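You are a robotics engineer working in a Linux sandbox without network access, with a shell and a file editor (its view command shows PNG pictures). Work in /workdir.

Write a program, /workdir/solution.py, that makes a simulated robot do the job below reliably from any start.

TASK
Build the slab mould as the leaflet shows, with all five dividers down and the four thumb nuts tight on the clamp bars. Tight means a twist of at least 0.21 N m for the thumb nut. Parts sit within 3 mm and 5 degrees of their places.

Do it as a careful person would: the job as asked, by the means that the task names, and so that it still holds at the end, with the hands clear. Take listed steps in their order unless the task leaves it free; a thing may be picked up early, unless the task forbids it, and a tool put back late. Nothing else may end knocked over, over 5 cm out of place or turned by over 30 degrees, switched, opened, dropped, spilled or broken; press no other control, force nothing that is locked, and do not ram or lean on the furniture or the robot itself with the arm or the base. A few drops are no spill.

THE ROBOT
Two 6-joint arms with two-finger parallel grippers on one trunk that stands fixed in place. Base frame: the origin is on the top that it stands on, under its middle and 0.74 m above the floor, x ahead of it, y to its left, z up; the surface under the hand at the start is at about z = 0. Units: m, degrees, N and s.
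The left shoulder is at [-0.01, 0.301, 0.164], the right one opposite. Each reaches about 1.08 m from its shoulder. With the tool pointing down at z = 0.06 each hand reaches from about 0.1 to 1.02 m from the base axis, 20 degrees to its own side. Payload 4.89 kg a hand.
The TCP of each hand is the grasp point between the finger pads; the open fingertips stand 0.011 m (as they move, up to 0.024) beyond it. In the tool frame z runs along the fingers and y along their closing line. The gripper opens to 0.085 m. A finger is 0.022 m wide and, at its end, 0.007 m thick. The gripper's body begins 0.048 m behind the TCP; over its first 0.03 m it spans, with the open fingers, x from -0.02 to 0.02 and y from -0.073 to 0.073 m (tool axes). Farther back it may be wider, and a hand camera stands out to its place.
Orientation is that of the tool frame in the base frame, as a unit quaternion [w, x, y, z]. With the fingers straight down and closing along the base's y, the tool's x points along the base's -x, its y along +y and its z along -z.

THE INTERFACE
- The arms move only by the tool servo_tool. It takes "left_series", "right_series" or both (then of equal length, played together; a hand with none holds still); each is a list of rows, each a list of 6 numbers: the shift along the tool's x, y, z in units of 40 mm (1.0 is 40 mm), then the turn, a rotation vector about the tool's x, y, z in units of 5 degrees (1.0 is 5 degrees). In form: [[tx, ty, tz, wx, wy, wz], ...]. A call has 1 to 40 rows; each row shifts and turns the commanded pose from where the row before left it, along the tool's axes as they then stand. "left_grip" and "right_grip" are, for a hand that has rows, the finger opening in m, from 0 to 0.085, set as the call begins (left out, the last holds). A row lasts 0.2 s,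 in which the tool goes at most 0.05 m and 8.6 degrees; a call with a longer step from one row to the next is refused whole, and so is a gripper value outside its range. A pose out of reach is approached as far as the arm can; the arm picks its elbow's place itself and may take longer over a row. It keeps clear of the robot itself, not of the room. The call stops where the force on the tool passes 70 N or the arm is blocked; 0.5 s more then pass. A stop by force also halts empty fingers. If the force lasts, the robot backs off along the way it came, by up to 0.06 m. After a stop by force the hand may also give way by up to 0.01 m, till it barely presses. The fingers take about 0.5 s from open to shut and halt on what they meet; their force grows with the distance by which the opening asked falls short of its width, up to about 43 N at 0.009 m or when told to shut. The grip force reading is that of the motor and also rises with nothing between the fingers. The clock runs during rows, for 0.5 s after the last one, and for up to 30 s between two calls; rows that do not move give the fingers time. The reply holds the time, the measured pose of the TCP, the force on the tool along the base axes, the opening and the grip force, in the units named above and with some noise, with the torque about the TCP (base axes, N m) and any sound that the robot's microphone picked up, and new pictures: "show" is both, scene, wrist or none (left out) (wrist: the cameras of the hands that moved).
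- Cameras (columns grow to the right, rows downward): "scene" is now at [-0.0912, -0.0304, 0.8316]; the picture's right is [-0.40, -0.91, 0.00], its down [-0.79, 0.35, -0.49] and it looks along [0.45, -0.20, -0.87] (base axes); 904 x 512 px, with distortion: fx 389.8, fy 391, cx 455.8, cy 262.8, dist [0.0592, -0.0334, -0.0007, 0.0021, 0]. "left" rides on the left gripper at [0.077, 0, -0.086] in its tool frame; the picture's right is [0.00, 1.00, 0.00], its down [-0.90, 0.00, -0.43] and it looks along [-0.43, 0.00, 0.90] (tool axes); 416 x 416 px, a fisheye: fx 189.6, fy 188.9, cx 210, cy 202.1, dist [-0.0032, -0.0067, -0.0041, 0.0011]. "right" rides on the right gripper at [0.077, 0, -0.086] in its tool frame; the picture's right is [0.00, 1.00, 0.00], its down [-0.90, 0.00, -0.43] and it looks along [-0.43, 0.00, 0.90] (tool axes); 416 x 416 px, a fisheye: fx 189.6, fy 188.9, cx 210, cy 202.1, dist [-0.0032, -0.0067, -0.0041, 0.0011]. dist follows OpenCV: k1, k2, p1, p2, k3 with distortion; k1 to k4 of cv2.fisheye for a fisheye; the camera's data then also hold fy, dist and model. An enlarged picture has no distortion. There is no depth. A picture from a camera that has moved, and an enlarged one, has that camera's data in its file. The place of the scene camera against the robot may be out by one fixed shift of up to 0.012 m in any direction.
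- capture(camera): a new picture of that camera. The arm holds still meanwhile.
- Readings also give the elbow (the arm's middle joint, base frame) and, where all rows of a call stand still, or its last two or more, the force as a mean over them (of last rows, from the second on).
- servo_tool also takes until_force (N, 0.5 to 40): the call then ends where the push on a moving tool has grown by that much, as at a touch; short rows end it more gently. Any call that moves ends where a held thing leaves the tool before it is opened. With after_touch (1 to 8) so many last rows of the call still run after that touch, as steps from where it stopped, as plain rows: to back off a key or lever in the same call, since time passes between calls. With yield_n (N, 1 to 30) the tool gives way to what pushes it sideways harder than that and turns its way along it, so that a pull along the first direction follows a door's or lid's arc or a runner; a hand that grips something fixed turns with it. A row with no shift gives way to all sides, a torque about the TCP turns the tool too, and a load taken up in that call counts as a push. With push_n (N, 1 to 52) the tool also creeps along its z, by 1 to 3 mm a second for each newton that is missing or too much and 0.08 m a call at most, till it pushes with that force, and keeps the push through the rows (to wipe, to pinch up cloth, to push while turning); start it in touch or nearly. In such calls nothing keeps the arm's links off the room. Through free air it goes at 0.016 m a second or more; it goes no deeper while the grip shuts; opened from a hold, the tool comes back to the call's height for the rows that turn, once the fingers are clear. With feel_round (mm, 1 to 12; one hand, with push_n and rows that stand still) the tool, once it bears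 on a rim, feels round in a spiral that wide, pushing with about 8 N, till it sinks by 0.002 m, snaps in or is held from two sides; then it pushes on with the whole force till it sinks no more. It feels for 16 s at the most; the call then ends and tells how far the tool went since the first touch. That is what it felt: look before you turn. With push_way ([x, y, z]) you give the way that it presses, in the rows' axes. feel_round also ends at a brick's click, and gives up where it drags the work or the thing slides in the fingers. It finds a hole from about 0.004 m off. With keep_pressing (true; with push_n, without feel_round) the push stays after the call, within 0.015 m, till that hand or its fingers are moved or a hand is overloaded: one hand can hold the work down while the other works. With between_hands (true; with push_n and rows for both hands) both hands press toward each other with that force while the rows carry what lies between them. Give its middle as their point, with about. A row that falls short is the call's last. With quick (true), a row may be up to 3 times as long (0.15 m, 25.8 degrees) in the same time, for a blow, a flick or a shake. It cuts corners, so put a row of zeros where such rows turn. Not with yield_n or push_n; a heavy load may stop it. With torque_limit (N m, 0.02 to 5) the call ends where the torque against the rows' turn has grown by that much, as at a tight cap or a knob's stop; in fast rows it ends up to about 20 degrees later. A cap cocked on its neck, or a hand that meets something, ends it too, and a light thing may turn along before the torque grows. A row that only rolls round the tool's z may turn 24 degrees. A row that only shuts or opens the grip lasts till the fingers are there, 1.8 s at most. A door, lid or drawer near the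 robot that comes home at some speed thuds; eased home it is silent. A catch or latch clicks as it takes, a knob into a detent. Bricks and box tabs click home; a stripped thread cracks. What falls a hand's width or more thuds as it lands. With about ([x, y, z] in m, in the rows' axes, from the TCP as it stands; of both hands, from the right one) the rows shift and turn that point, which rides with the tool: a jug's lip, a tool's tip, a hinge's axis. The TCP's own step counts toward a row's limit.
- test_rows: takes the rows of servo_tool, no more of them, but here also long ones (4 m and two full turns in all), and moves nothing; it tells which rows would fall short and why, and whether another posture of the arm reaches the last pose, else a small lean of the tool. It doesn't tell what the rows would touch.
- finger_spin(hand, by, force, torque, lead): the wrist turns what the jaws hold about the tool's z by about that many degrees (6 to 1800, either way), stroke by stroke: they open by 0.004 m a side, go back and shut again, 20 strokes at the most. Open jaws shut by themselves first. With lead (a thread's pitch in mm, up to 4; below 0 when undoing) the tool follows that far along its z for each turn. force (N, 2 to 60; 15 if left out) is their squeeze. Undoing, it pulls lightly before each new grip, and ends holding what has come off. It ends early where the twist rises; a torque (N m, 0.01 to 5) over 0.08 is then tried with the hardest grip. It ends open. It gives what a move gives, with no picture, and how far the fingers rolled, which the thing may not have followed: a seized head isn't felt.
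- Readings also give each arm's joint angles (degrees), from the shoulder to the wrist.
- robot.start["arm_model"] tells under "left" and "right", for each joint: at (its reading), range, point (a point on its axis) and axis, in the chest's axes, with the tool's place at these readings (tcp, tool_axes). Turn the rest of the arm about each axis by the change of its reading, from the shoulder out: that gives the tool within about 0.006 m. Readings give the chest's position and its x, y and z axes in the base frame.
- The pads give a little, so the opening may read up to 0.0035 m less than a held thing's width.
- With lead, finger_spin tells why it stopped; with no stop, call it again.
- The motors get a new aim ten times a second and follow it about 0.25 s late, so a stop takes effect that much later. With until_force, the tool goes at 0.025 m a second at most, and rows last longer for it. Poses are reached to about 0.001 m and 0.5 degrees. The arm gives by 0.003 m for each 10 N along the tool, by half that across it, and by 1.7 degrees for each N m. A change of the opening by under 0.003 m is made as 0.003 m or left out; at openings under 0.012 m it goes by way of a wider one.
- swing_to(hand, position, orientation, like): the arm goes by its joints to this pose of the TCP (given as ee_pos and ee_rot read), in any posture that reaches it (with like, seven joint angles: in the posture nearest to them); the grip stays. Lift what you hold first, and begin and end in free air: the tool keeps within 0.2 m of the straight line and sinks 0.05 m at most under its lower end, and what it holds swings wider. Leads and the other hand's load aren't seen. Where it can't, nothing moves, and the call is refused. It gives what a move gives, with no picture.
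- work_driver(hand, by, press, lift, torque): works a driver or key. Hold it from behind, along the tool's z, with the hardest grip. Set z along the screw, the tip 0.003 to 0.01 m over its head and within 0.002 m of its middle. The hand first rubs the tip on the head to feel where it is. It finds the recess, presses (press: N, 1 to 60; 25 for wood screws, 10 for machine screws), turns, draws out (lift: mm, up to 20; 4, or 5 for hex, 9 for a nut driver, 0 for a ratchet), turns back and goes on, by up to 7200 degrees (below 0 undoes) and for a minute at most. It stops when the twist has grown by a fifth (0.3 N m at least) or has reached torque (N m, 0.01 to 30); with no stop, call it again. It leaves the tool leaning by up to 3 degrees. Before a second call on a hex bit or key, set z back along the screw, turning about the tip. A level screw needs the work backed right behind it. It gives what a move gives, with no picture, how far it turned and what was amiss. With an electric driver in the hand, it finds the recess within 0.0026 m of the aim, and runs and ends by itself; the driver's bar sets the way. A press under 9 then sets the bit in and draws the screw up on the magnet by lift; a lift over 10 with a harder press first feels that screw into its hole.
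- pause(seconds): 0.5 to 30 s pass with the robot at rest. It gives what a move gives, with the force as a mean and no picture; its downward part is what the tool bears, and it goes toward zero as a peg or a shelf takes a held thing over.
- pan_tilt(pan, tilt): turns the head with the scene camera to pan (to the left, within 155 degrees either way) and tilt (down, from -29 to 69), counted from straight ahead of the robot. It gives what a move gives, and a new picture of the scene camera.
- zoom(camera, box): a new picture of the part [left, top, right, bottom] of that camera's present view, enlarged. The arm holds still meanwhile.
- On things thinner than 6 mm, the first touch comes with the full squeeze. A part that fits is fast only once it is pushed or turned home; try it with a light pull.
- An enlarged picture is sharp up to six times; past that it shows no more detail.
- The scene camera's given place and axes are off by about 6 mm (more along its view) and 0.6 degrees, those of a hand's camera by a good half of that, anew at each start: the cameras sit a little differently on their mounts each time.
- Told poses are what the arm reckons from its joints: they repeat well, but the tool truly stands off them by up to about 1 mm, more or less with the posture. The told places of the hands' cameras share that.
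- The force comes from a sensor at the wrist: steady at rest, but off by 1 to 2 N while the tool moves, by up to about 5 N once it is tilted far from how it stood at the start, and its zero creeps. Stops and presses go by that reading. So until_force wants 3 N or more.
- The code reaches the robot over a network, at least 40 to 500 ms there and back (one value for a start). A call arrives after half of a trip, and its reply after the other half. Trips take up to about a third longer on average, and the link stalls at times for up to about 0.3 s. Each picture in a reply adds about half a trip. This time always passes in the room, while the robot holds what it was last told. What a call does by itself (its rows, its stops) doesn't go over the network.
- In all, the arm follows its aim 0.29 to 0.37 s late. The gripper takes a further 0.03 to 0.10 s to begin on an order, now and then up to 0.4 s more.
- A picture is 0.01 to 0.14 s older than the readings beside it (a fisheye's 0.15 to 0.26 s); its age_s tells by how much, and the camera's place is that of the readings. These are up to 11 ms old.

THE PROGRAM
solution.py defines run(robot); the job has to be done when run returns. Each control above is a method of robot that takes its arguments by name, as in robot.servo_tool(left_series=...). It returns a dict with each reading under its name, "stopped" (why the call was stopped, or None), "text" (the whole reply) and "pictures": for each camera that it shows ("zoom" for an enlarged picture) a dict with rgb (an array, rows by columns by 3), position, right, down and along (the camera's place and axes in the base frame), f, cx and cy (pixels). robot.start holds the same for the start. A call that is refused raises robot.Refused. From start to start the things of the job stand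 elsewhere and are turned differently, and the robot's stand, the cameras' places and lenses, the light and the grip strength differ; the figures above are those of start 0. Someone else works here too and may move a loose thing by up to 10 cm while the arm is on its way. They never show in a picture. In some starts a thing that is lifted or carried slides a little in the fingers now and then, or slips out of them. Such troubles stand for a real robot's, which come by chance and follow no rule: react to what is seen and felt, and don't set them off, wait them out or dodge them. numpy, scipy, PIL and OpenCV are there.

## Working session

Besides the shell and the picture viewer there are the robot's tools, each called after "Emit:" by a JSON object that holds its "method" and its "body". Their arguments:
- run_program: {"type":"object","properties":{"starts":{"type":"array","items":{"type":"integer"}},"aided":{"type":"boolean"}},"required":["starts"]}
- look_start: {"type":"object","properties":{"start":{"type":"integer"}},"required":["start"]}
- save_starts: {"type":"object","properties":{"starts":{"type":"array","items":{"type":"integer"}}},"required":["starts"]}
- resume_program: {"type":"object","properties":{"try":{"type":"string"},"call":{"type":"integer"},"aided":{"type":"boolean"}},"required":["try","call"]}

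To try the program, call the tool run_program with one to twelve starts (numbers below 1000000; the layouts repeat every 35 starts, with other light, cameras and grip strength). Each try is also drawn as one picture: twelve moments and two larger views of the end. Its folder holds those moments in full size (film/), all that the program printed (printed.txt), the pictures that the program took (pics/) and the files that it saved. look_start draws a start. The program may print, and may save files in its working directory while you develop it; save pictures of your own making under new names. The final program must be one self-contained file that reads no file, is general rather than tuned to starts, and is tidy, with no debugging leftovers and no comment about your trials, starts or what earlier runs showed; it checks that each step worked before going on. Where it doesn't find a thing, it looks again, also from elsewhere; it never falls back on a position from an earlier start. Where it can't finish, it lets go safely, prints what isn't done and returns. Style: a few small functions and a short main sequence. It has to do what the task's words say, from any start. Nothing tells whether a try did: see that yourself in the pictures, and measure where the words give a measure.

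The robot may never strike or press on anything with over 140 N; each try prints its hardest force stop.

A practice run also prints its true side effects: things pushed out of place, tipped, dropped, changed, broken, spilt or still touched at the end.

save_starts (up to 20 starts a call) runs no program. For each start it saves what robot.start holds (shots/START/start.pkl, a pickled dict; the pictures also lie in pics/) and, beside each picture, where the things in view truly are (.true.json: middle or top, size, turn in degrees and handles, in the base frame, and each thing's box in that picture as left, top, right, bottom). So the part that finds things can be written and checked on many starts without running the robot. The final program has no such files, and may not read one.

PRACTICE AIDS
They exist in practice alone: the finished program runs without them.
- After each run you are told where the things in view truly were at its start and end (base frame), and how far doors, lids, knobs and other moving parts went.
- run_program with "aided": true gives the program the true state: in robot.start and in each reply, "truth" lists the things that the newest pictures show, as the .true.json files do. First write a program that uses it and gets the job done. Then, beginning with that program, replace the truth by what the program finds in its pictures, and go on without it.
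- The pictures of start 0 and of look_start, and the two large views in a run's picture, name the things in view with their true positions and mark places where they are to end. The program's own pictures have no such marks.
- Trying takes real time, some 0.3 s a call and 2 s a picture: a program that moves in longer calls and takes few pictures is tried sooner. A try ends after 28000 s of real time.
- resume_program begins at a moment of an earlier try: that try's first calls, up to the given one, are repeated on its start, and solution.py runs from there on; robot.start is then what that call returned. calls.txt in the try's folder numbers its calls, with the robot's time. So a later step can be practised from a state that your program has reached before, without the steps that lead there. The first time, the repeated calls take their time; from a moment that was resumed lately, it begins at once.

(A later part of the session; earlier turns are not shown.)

View /workdir/dev/m.jpg

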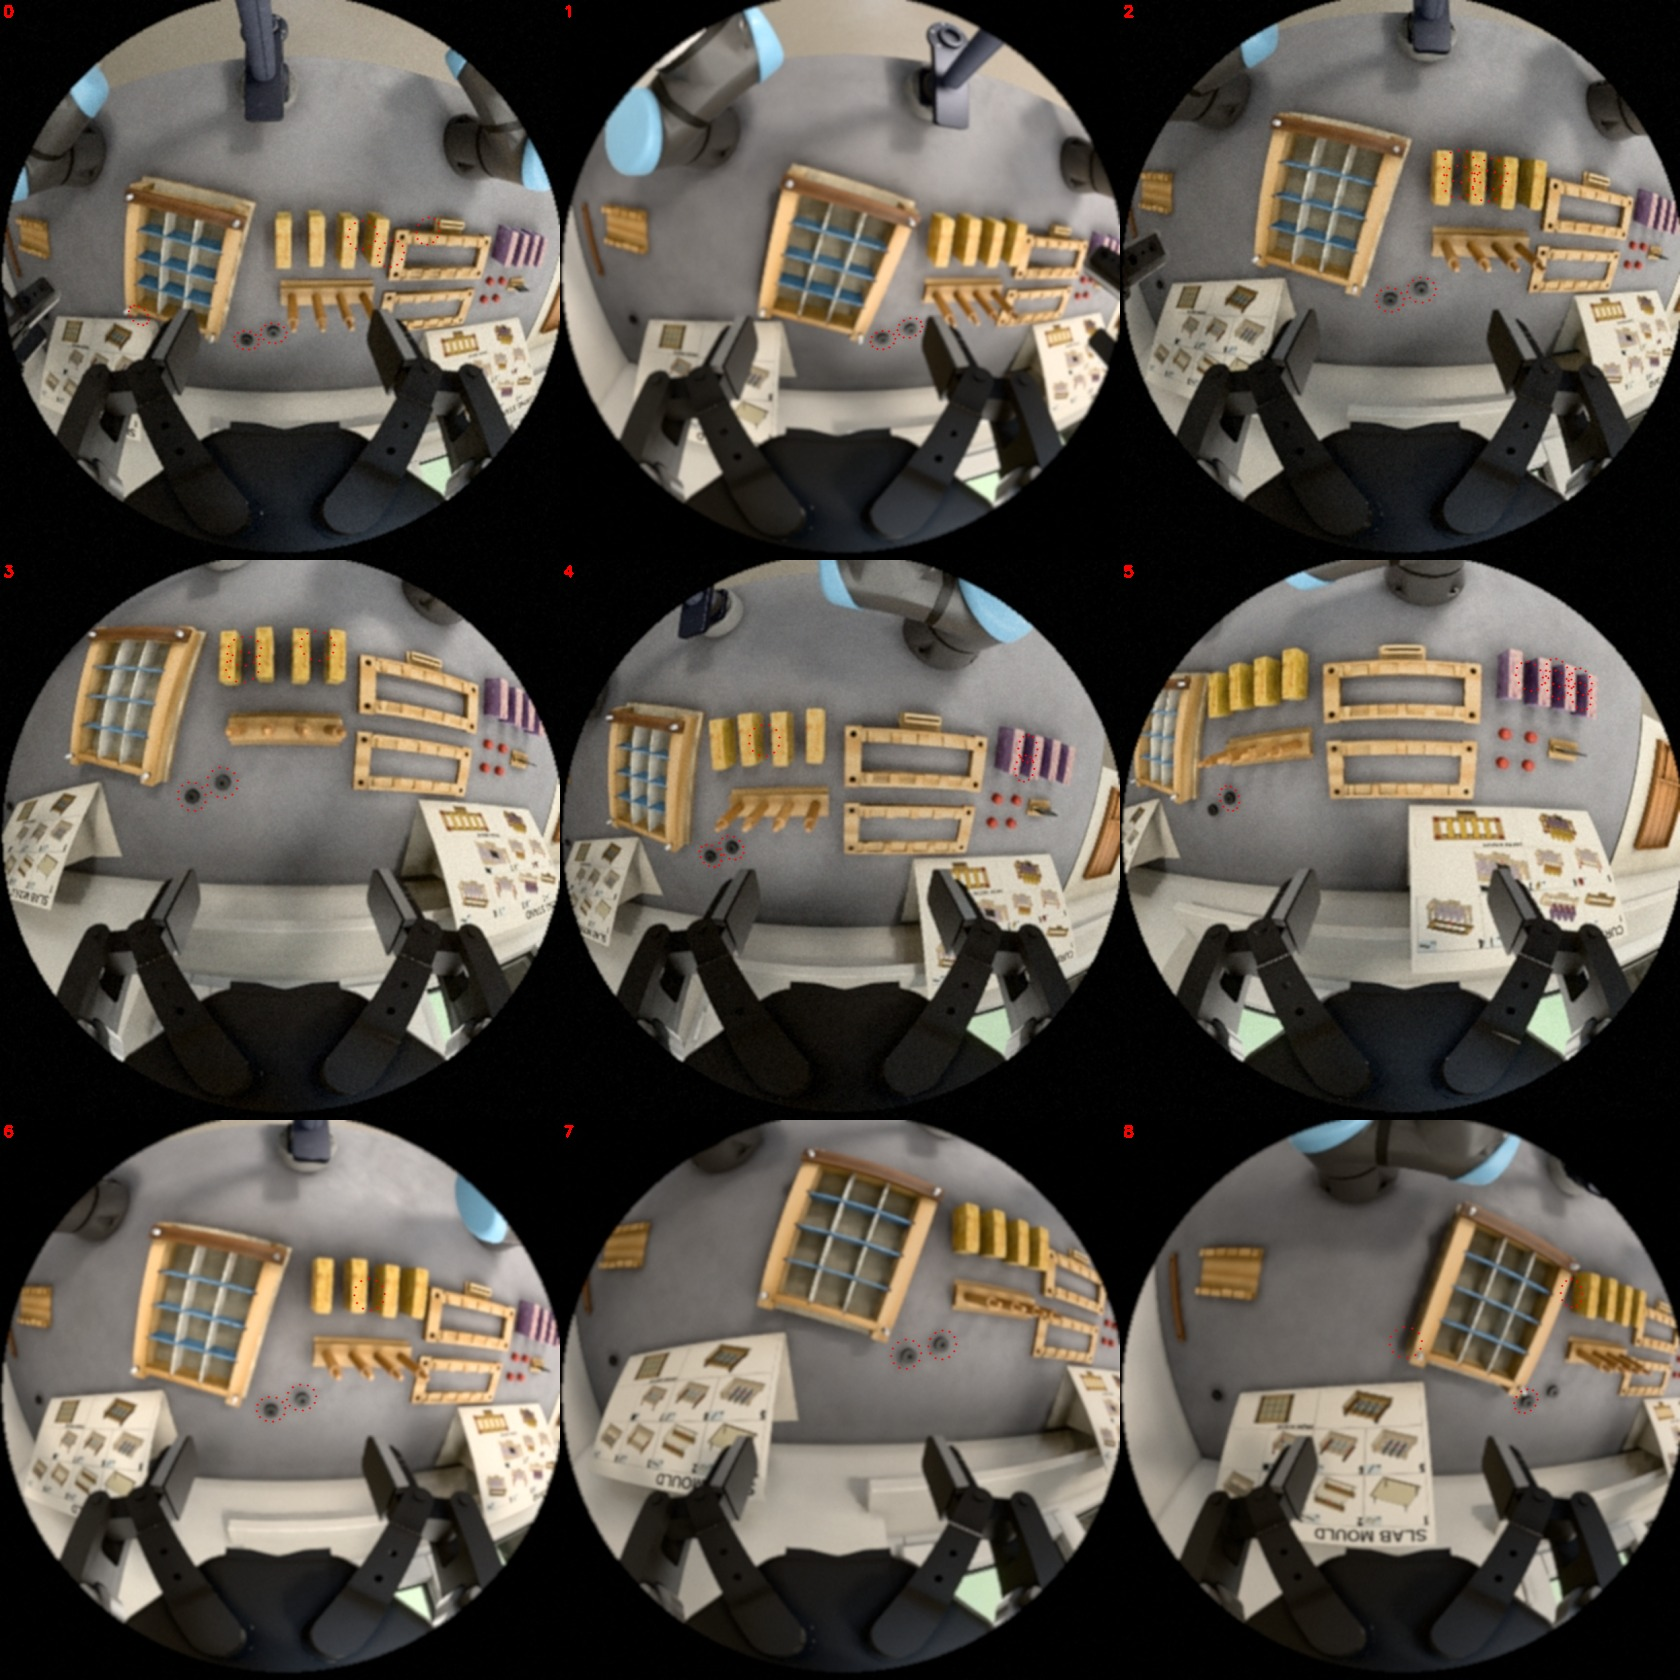

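```bash
cd /workdir && wc -l src/*.py && cat src/10_parts.py src/15_body.py src/20_fit.py
```

```text
   155 src/10_parts.py
   111 src/15_body.py
   170 src/20_fit.py
   108 src/25_find.py
   176 src/27_fallen.py
   101 src/30_arm.py
   162 src/35_bench.py
   215 src/40_plan.py
    83 src/45_look.py
   429 src/50_job.py
   169 src/55_recover.py
   101 src/60_main.py
  1980 total
"""Build the slab mould: side boards, end boards, dividers, clamp bars, thumb nuts.

Lengths are in metres and angles in degrees. A pose is a 4 x 4 matrix in the robot's base frame. A part's own
frame lies in the middle of its underside, x along it and z up. A hand's frame is its tool frame turned so that
z points up when the fingers point down; its camera then sits on the -x side.
"""
import itertools
from collections import namedtuple
from contextlib import suppress
from functools import cached_property

import cv2
import numpy as np
from numpy.linalg import inv, norm
from scipy.ndimage import distance_transform_edt
from scipy.optimize import linear_sum_assignment
from scipy.spatial.transform import Rotation

MM = 1e-3


# ---------------------------------------------------------------- poses

def pose(x=0., y=0., z=0., yaw=0., pitch=0., roll=0.):
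    (ca, cb, cc), (sa, sb, sc) = np.cos(np.radians([yaw, pitch, roll])), np.sin(np.radians([yaw, pitch, roll]))
    return np.array([[ca * cb, ca * sb * sc - sa * cc, ca * sb * cc + sa * sc, x],
                     [sa * cb, sa * sb * sc + ca * cc, sa * sb * cc - ca * sc, y],
                     [-sb, cb * sc, cb * cc, z],
                     [0., 0., 0., 1.]])


def frame(axes, origin):
    T = np.eye(4)
    T[:3, :3], T[:3, 3] = axes, origin
    return T


def apply(T, points):
    return np.asarray(points) @ T[:3, :3].T + T[:3, 3]


def raised(T, dz):
    return pose(z=dz) @ T


def yaw_of(T):
    return np.degrees(np.arctan2(T[1, 0], T[0, 0]))


def tilt_of(T):
    return np.degrees(np.arccos(np.clip(T[2, 2], -1, 1)))


def wrap(angle, period=360):
    return (angle + period / 2) % period - period / 2


def gap(A, B):
    """Distance and angle between two poses."""
    return norm(A[:3, 3] - B[:3, 3]), np.degrees(Rotation.from_matrix(A[:3, :3].T @ B[:3, :3]).magnitude())


# ---------------------------------------------------------------- the parts

def strokes(corners, step=7, closed=True):
    """A polygon (mm) cut into short strokes of five points each (m)."""
    corners, out = np.array(corners, float), []
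    for a, b in zip(corners, np.roll(corners, -1, 0) if closed else corners[1:]):
        n = max(1, round(norm(b - a) / step))
        out += [a + (b - a) * ((i + np.linspace(.2, .8, 5)) / n)[:, None] for i in range(n)]
    return np.array(out) * MM


def ring(x, y, z, radius, count=12):
    turn = (np.arange(count)[:, None] + np.linspace(.2, .8, 5)) * 2 * np.pi / count
    return np.stack([x + radius * np.cos(turn), y + radius * np.sin(turn), z + 0 * turn], -1) * MM


def top_face(length, width, z, grooves=()):
    """Outline of a top face with grooves (x, width, depth) in its +y side."""
    x, y = length / 2, width / 2
    corners = [(x, -y, z), (-x, -y, z), (-x, 0, z), (-x, y, z)]
    for at, wide, deep in grooves:
        a, b = at - wide / 2, at + wide / 2
        corners += [(a, y, z), (a, y - deep, z), (b, y - deep, z), (b, y, z)]
    return strokes(corners + [(x, y, z), (x, 0, z)])


def divider_top(length, slots=()):
    """The upper edge of a divider, whose corners are chamfered."""
    stops = [2 - length / 2, *(x + side for x in slots for side in (-4.3, 4.3)), length / 2 - 2]
    return ([strokes([(a, y, 44), (b, y, 44)], closed=False) for a, b in zip(stops[::2], stops[1::2]) for y in (-1.5, 1.5)]
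            + [strokes([(x, -1.5, 42), (x, 1.5, 42)], 1.5, closed=False) for x in (-length / 2, length / 2)])


class Kind:
    """A kind of part: how many there are, their size, their tint and the edges by which they are known."""

    def __init__(self, name, count, size, tint, edges, foot=0):
        self.name, self.count, self.tint, self.edges = name, count, tint, np.concatenate(edges)
        self.size, self.foot = np.array(size) * MM, foot * MM
        self.length, self.width, self.height = self.size
        self.standing = self

    def box(self, T):
        return T @ pose(z=self.height / 2), self.size / 2


class Fallen(Kind):
    """A kind of part as it lies when it has fallen over. step is the pose in its frame that a quarter turn makes level,
    and righted the kind that it then is."""

    def __init__(self, righted, size, step):
        super().__init__(righted.name, 0, size / MM, righted.tint, [righted.edges])
        self.righted, self.step, self.standing = righted, step, righted.standing


SIDE_GROOVES = [(-123, 13.6, 4.8), (-58.5, 4.6, 3.8), (0, 4.6, 3.8), (58.5, 4.6, 3.8), (123, 13.6, 4.8)]
BASE = Kind("base", 1, (300, 232, 16), "pale", [top_face(299.3, 231.3, 16)])
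SIDE = Kind("side board", 2, (286, 26, 50), "wood",
            [top_face(286, 26, 50, SIDE_GROOVES), ring(-123, -2, 50, 4.8), ring(123, -2, 50, 4.8)])
END = Kind("end board", 2, (176, 12, 50), "wood", [top_face(176, 12, 50, [(-28, 4.6, 3.8), (28, 4.6, 3.8)])])
LONG = Kind("long divider", 2, (240, 3, 44), "pale", divider_top(240, (-58.5, 0, 58.5)), foot=6)
CROSS = Kind("cross divider", 3, (174, 3, 44), "blue", divider_top(174), foot=6)
BAR = Kind("clamp bar", 2, (226, 24, 12), "brown", [top_face(226, 24, 12), ring(-99, 0, 12, 4.8), ring(99, 0, 12, 4.8)])
NUT = Kind("thumb nut", 4, (30, 30, 17), "dark", [ring(0, 0, 17, 14.6, 24), ring(0, 0, 17, 4.6, 16)])
ORDER = (SIDE, END, LONG, CROSS, BAR, NUT)

LYING = {kind: Fallen(kind, kind.size[[0, 2, 1]], pose(0, -kind.height / 2, kind.width / 2, roll=-90)) for kind in ORDER[:-1]}
KNOB = .011    # the height of the middle of a nut's knob
NUT_ON_SIDE = Fallen(NUT, NUT.size[::-1], pose(-KNOB, 0, .015, pitch=90))
NUT_ON_HEAD = Fallen(NUT_ON_SIDE, NUT.size, pose(-.015, 0, NUT.height - KNOB, pitch=90))
SLOTS = {LONG: [(x, 0, .033) for x in (-.0585, 0, .0585)], CROSS: [(x, 0, .011) for x in (-.028, .028)]}
STUD_TOP, RIM = .092, .066
LEAD, TWIST = 1.25, .3    # the studs' pitch in mm, and the N m to which the nuts are tightened
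STUDS = np.array([(x, y, 0.) for x in (-.123, .123) for y in (-.099, .099)])
SEATS = {SIDE: [pose(0, -.097, .016), pose(0, .097, .016, 180)],
         END: [pose(-.123, 0, .016, -90), pose(.123, 0, .016, 90)],
         LONG: [pose(0, y, .016) for y in (-.028, .028)],
         CROSS: [pose(x, 0, .016, 90) for x in (0, -.0585, .0585)],
         BAR: [pose(x, 0, RIM, 90) for x in (-.123, .123)],
         NUT: [pose(x, y, .078) for x, y, _ in STUDS]}


class Part:
    def __init__(self, kind, T):
        self.kind, self.pose = kind, T
        self.slot = None    # which of its kind's seats it has taken
        self.seat = None    # its pose on the base, once it is built in

    @property
    def box(self):
        return self.kind.box(self.pose)


# ---------------------------------------------------------------- the robot's body as balls

TIP = 25 * MM    # how far nearly shut fingers reach below the hand's origin
PAD = 9.4 * MM    # half the width of a finger's pad
EYE = np.array([-.077, 0, .086])    # the camera in the hand's frame
NO_LOAD = np.empty((0, 4))
POLE = np.array([(0, 0, .04, .052)] + [(-.22 * max(0, z - .1), 0, z, .032) for z in np.arange(.09, .7, .04)]
                + [(-.1, 0, .82, .1)])


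def shortening(opening):
    """How much less far the fingers reach when they are open."""
    return .012 * (opening / .085) ** 2.5


def hand_balls(opening):
    """Balls (x, y, z, radius) that fill the gripper, in the hand's frame; the last two are its camera."""
    w, up = opening / 2 / MM, shortening(opening) / MM
    finger = [(x, w + 3.5, up - 20.5, 4.5) for x in (-7, 0, 7)]
    finger += [(x, w + 6.5, up + z, 7.5) for x in (-5, 5) for z in (-12, 0, 12)]
    finger += [(x, y, z, 13) for x in (-6, 6) for y, z in ((w + 20, up + 27), (w / 2 + 36, 50), (w / 5 + 49, 71))]
    finger += [(x, w * .7 + 7, 40, 14) for x in (-9, 9)]
    rest = [(0, 0, 76, 36), (0, 0, 110, 46), (0, 0, 150, 46), (0, 0, 195, 48), (0, 0, 242, 58),
            (-83, 0, 104, 22), (-55, 0, 125, 22)]
    return np.array([(x, s * y, z, r) for s in (-1, 1) for x, y, z, r in finger] + rest) * MM


def part_balls(kind, margin=.005):
    """Balls that fill a part and a margin round it, in its own frame."""
    r = max(kind.width / 2, .008)
    xs = np.linspace(-1, 1, 1 + int(kind.length / .032) * 2) * (kind.length / 2 - r)
    zs = (.008, kind.height - .008) if kind.height > .02 else (kind.height / 2,)
    return np.array([(x, 0, z, r + margin) for x in xs for z in zs])


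def carried(T, balls):
    """Balls of a moving frame at each of its poses."""
    T = np.asarray(T)
    centres = balls[:, :3] @ np.swapaxes(T[..., :3, :3], -1, -2) + T[..., None, :3, 3]
    return np.concatenate([centres, balls[:, 3:] + 0 * centres[..., :1]], -1)


def ball_overlap(a, b):
    """How deep two sets of balls cut into each other, for each pose."""
    square = (a[..., None, :3] ** 2).sum(-1) + (b[..., None, :, :3] ** 2).sum(-1)
    apart = np.sqrt(abs(square - 2 * a[..., :3] @ np.swapaxes(b[..., :3], -1, -2)))
    return (a[..., None, 3] + b[..., None, :, 3] - apart).max((-1, -2))


def box_overlap(balls, boxes):
    """How deep balls cut into boxes (pose, half size), for each pose."""
    deepest = np.full(len(balls), -1.)
    low, high = (balls[..., :3] - balls[..., 3:]).min(0), (balls[..., :3] + balls[..., 3:]).max(0)
    for T, half in boxes:
        extent = abs(T[:3, :3]) @ half + .05
        near = balls[:, ((low < T[:3, 3] + extent) & (high > T[:3, 3] - extent)).all(1)]
        out = abs((near[..., :3] - T[:3, 3]) @ T[:3, :3]) - half
        apart = np.sqrt((np.maximum(out, 0) ** 2).sum(-1)) + np.minimum(out.max(-1), 0)
        deepest = np.maximum(deepest, (near[..., 3] - apart).max(-1, initial=-1))
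    return deepest


class Linkage:
    """Where an arm's links are for given poses of its hand, with the elbow up."""

    def __init__(self, shoulder):
        self.shoulder, self.sign = shoulder, -np.sign(shoulder[1])
        self.column = np.array([(*shoulder - [0, 0, drop], .086) for drop in (0, .05, .1, .15)])

    def heading(self, hands):
        wrist = hands[..., :3, 3] + .242 * hands[..., :3, 2] - self.shoulder
        aside = np.arcsin(np.minimum(1, .127 / norm(wrist[..., :2], axis=-1)))
        return np.degrees(np.arctan2(wrist[..., 1], wrist[..., 0]) - self.sign * aside)

    def twist(self, hands):
        """How far the hand is turned against the arm."""
        return wrap(np.degrees(np.arctan2(hands[..., 1, 0], hands[..., 0, 0])) - self.heading(hands))

    def links(self, hands):
        """Balls of the wrist, of the forearm and of the upper arm, and how far each pose is out of range."""
        turn = np.radians(self.heading(hands))
        ahead = np.stack([np.cos(turn), np.sin(turn), 0 * turn], 1)
        aside = self.sign * np.cross([0, 0, 1], ahead)
        wrist = hands[:, :3, 3] + .242 * hands[:, :3, 2]
        pin = self.sign * np.cross(aside, hands[:, :3, 2])
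        pin /= norm(pin, axis=1)[:, None] + 1e-9
        corner = wrist - .1 * pin
        end = corner - .127 * aside
        span = norm(end - self.shoulder, axis=1)
        rise = (np.arctan2(end[:, 2] - self.shoulder[2], ((end - self.shoulder) * ahead).sum(1))
                + np.arccos(np.clip((.425 ** 2 + span ** 2 - .392 ** 2) / (.85 * span), -1, 1)))
        upper = ahead * np.cos(rise)[:, None] + np.outer(np.sin(rise), [0, 0, 1])
        elbow, top = self.shoulder + .425 * upper, self.shoulder + .137 * aside
        roll = np.degrees(np.arccos(np.clip((pin * hands[:, :3, 0]).sum(1), -1, 1)))
        excess = np.max([span - .808, .125 - span, .165 - norm((wrist - self.shoulder)[:, :2], axis=1),
                         (roll - 168) * 2 * MM], 0)
        groups = ([(wrist - .05 * pin, .05), (corner, .058), (corner - .045 * aside, .058), (end + .04 * aside, .058)],
                  [(end + (elbow - end) * s, .062 + .015 * s) for s in np.linspace(0, 1, 7)],
                  [(top + upper * s, .088) for s in (0, .03, .06, .1, .15, .22, .32, .425)])
        return *[np.stack([np.c_[c, r + 0 * span] for c, r in group], 1) for group in groups], excess

    def balls(self, hands, opening, load=NO_LOAD):
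        """The balls of load, hand and arm at each pose, and how far the arm there is in its own way."""
        hands = np.asarray(hands)
        wrist, forearm, upper, excess = self.links(hands)
        outer = np.concatenate([carried(hands, np.r_[load, hand_balls(opening)]), wrist], 1)
        every = np.concatenate([outer, forearm, upper], 1)
        return every, np.max([excess, ball_overlap(outer, upper) + .008, ball_overlap(outer, self.column) + .008,
                              ball_overlap(every, POLE) + .005], 0)


# ---------------------------------------------------------------- fitting edges in a picture

def camera_pose(picture):
    axes = np.array([picture["right"], picture["down"], picture["along"]]).T
    return frame(Rotation.from_matrix(axes).as_matrix(), picture["position"])


def hidden(eye, points, boxes):
    """Which points lie behind one of the boxes (pose, half size), seen from the eye."""
    out = np.zeros(len(points), bool)
    for T, half in boxes:
        start, half = apply(inv(T), eye), half - .4 * MM
        way = apply(inv(T), points) - start + 1e-12
        a, b = (-half - start) / way, (half - start) / way
        enter, leave = np.minimum(a, b).max(1), np.maximum(a, b).min(1)
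        out |= (enter < leave) & (enter < 1) & (leave > 0)
    return out


class View:
    """A picture of a hand camera, with the pose of the hand and the balls of the robot that may block it."""

    def __init__(self, picture, arm):
        self.lens, self.arm, self.rgb = picture, arm, picture["rgb"]
        self.hand = frame((camera_pose(picture) @ inv(arm.bracket))[:3, :3], arm.pose[:3, 3])
        self.told = self.hand @ arm.bracket
        self.body = np.concatenate([arm.body(), arm.other.body(), POLE[:3]])
        self.image = cv2.GaussianBlur(255 * (self.rgb.astype(np.float32) / 255 + .02) ** .7, (0, 0), .6)

    @property
    def camera(self):
        return self.told @ self.arm.mount

    @cached_property
    def clear(self):
        """The pixels that show something other than the robot."""
        lens, size = self.lens, self.rgb.shape[1::-1]
        u, v = np.meshgrid(*[np.arange(1.5, n, 4) for n in size])
        x, y = (u - lens["cx"]) / lens["f"], (v - lens["cy"]) / lens.get("fy", lens["f"])
        r = np.hypot(x, y) + 1e-9
        off = r if lens.get("model") == "fisheye" else np.arctan(r)
        rays = np.stack([x / r * np.sin(off), y / r * np.sin(off), np.cos(off)], -1)
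        balls = carried(inv(self.told), self.body)
        balls = balls[norm(balls[:, :3], axis=1) > balls[:, 3] + .03]
        blocked = (rays @ balls[:, :3].T > np.sqrt((balls[:, :3] ** 2).sum(1) - balls[:, 3] ** 2)).any(-1)
        return np.pad(cv2.resize(np.float32(blocked | (off > 1.05)), size)[2:-2, 2:-2] < .3, 2)

    @cached_property
    def tints(self):
        """For each tint, how strongly each pixel shows it, with the grey table as the measure."""
        colour = np.log(cv2.GaussianBlur(self.rgb.astype(np.float32), (0, 0), .7) + 10)
        table = self.from_above(colour, pose(.38, self.told[1, 3]), .01, 32).reshape(-1, 3)
        table = table[table[:, 1] >= np.nanpercentile(table[:, 1], 15)]
        table = table[np.argsort(table[:, 0] - table[:, 2])[len(table) // 10:len(table) * 4 // 10 + 1]]
        red, light, blue = np.moveaxis(colour - table.mean(0), -1, 0)
        warm = red - blue
        return {"pale": 3 * light - 3 * np.minimum(abs(warm - .18), .6),
                "white": (3 * light + 1) * (abs(warm - .18) < .33),
                "wood": np.clip(5 * warm - .8, 0, 1) * np.clip(2.5 + 3 * light, .8, 4),
                "brown": np.clip(7 * (red - light), 0, 2.2) * np.clip(3 * light + 4.5, 0, 1),
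                "blue": np.clip(-5 * warm - .3, 0, 1) * np.clip(3 + 2 * light, 1, 4),
                "dark": -2.5 * light - 4 * np.maximum(abs(warm - .15) - .4, 0),
                "coloured": np.float32((abs(warm - .03) > .33) & (light > -1.1))}

    def pixels(self, points):
        """Pixels of points in the camera's frame."""
        lens, (x, y, z) = self.lens, np.moveaxis(points, -1, 0)
        if lens.get("model") == "fisheye":
            r = np.hypot(x, y) + 1e-12
            t = np.arctan2(r, z)
            scale = np.where(t < 1.1, t * np.polyval([*lens["dist"][::-1], 1], t * t), 9) / r
        else:
            scale = 1 / np.maximum(z, 1e-3)
        return np.stack([lens["f"] * x * scale + lens["cx"], lens.get("fy", lens["f"]) * y * scale + lens["cy"]], -1)

    def project(self, points):
        return self.pixels(apply(inv(self.camera), points))

    def sample(self, image, points):
        """The image's values where it shows the points; NaN where those are out of sight."""
        u, v = np.clip(np.round(self.project(points)), 0, np.array(self.rgb.shape[1::-1]) - 1).astype(int).T
        return np.where(self.clear[v, u], image[v, u], np.nan)

    def sees(self, points, boxes=()):
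        return (self.sample(self.clear, points) == 1) & ~hidden(self.camera[:3, 3], points, boxes)

    def from_above(self, image, T, cell, count):
        """The image laid on the x-y plane of T, count cells to each side; NaN where that is out of sight."""
        x, y = np.meshgrid(*[np.arange(-count, count + 1) * cell] * 2)
        uv = np.float32(self.project(apply(T, np.stack([x, y, 0 * x], -1))))
        plan = cv2.remap(image, uv, None, cv2.INTER_LINEAR)
        plan[cv2.remap(np.uint8(self.clear), uv, None, cv2.INTER_NEAREST) == 0] = np.nan
        return plan

    def contrast(self, uv, reach):
        """Normals of strokes (pixels), steps across them and the colour change at each step."""
        along = uv[:, -1] - uv[:, 0]
        normal = along[:, ::-1] * [1, -1] / (norm(along, axis=1)[:, None] + 1e-9)
        steps = np.arange(-np.ceil(reach) - 1, np.ceil(reach) + 1.1, .5)
        grid = (uv[:, :, None] + normal[:, None, None] * steps[:, None]).astype(np.float32)
        colour = cv2.remap(self.image, grid.reshape(-1, len(steps), 2), None, cv2.INTER_CUBIC,
                           borderMode=cv2.BORDER_REPLICATE).reshape(len(uv), 5, len(steps), 3).mean(1)
        return normal, steps[1:-1], norm(colour[:, 2:] - colour[:, :-2], axis=2)

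    def nearest_edges(self, uv, reach):
        """For strokes (pixels): the edge point that lies across each, its normal, and whether there is one."""
        normal, steps, change = self.contrast(uv, reach)
        a, b, c = change[:, :-2], change[:, 1:-1], change[:, 2:]
        worth = (b >= a) * (b > c) * (b > 4) * np.sqrt(b) * np.exp(-1.5 * (steps[1:-1] / reach) ** 2)
        best = np.arange(len(uv)), worth.argmax(1)
        a, b, c = a[best], b[best], c[best]
        shift = steps[1:-1][best[1]] + .25 * np.clip((a - c) / (a - 2 * b + c - 1e-6), -2, 2)
        return uv[:, 2] + normal * shift[:, None], normal, worth[best] > 0


def refine(looks, spread, reaches, start=None):
    """Robust least squares on edges. A look is a view with a function from the unknowns to strokes in its camera's
    frame. Returns the unknowns and, for each stroke, whether it ends up on an edge."""
    spread = np.array(spread, float)
    x = np.zeros(len(spread)) if start is None else start / spread
    for reach in reaches:
        found = [view.nearest_edges(view.pixels(model(x * spread)), reach) for view, model in looks]
        there = np.concatenate([f[2] for f in found])

        def misses(at):
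            return np.concatenate([((view.pixels(model(at * spread)[:, 2]) - point) * normal).sum(1)
                                   for (view, model), (point, normal, _) in zip(looks, found)])
        miss = misses(x)
        slope = np.array([(misses(x + e * 1e-3) - miss) * 1e3 for e in np.eye(len(x))]).T
        there &= abs(slope).max(1) < 1e3
        step, scale = np.zeros(len(x)), max(.5, reach / 3)
        for _ in range(6):
            weight = there / (1 + ((miss + slope @ step) / scale) ** 2) / scale ** 2
            step = -np.linalg.solve(slope.T @ (slope * weight[:, None]) + np.eye(len(x)), slope.T @ (weight * miss) + x)
        x = x + step
    return x * spread, there & (abs(miss + slope @ step) < 1.2)


def sweep(view, model, spans):
    """Try a grid of the unknowns within their spans and return the point with the most edge under the strokes."""
    uv = view.pixels(model(np.zeros(len(spans))))
    flow = np.array([(view.pixels(model(e * 1e-3)[:, 2]) - uv[:, 2]) * 1e3 for e in np.diag(spans)])
    keep = abs(flow).max((0, 2)) < 1e3
    uv, flow = uv[keep], flow[:, keep]
    normal, steps, change = view.contrast(uv, min(70, norm(flow, axis=2).sum(0).max()))
    flow = (flow * normal).sum(2)
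    counts = np.clip(np.ceil(np.percentile(abs(flow), 98, axis=1) / 1.2), 0, 18).astype(int)
    grid = np.array(list(itertools.product(*[np.arange(-n, n + 1) / max(n, 1) for n in counts])), np.float32)
    worth = cv2.blur(change / (change + 25), (3, 1))
    index = np.clip((grid @ flow.astype(np.float32) - np.float32(steps[0])) * 2 + .5, 0, len(steps) - 1).astype(int)
    score = worth[np.arange(len(uv)), index].sum(1) - .3 * (grid ** 2).sum(1)
    return grid[score.argmax()] * spans


def fit(views, edges, T, spread, boxes=(), search=None, reaches=(6, 4, 2, 2)):
    """Pose near T that lays the edges on the pictures, and the share of them that is borne out. spread says how far
    each of x, y, z, yaw, pitch and roll may be out; search gives spans to be tried through first."""
    names, looks = list(spread), []
    for view in views:
        shown = edges[view.sees(apply(T, edges[:, 2]), boxes)]
        if len(shown) >= 6:
            looks.append((view, lambda x, shown=shown, start=inv(view.camera) @ T:
                          apply(start @ pose(**dict(zip(names, x))), shown)))
    if not looks:
        return T, 0.
    start = sweep(*looks[0], np.array([search.get(name, 0.) for name in names])) if search else None
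    x, good = refine(looks, list(spread.values()), (3, 2, 2) if search else reaches, start)
    return T @ pose(**dict(zip(names, x))), good.mean()
```

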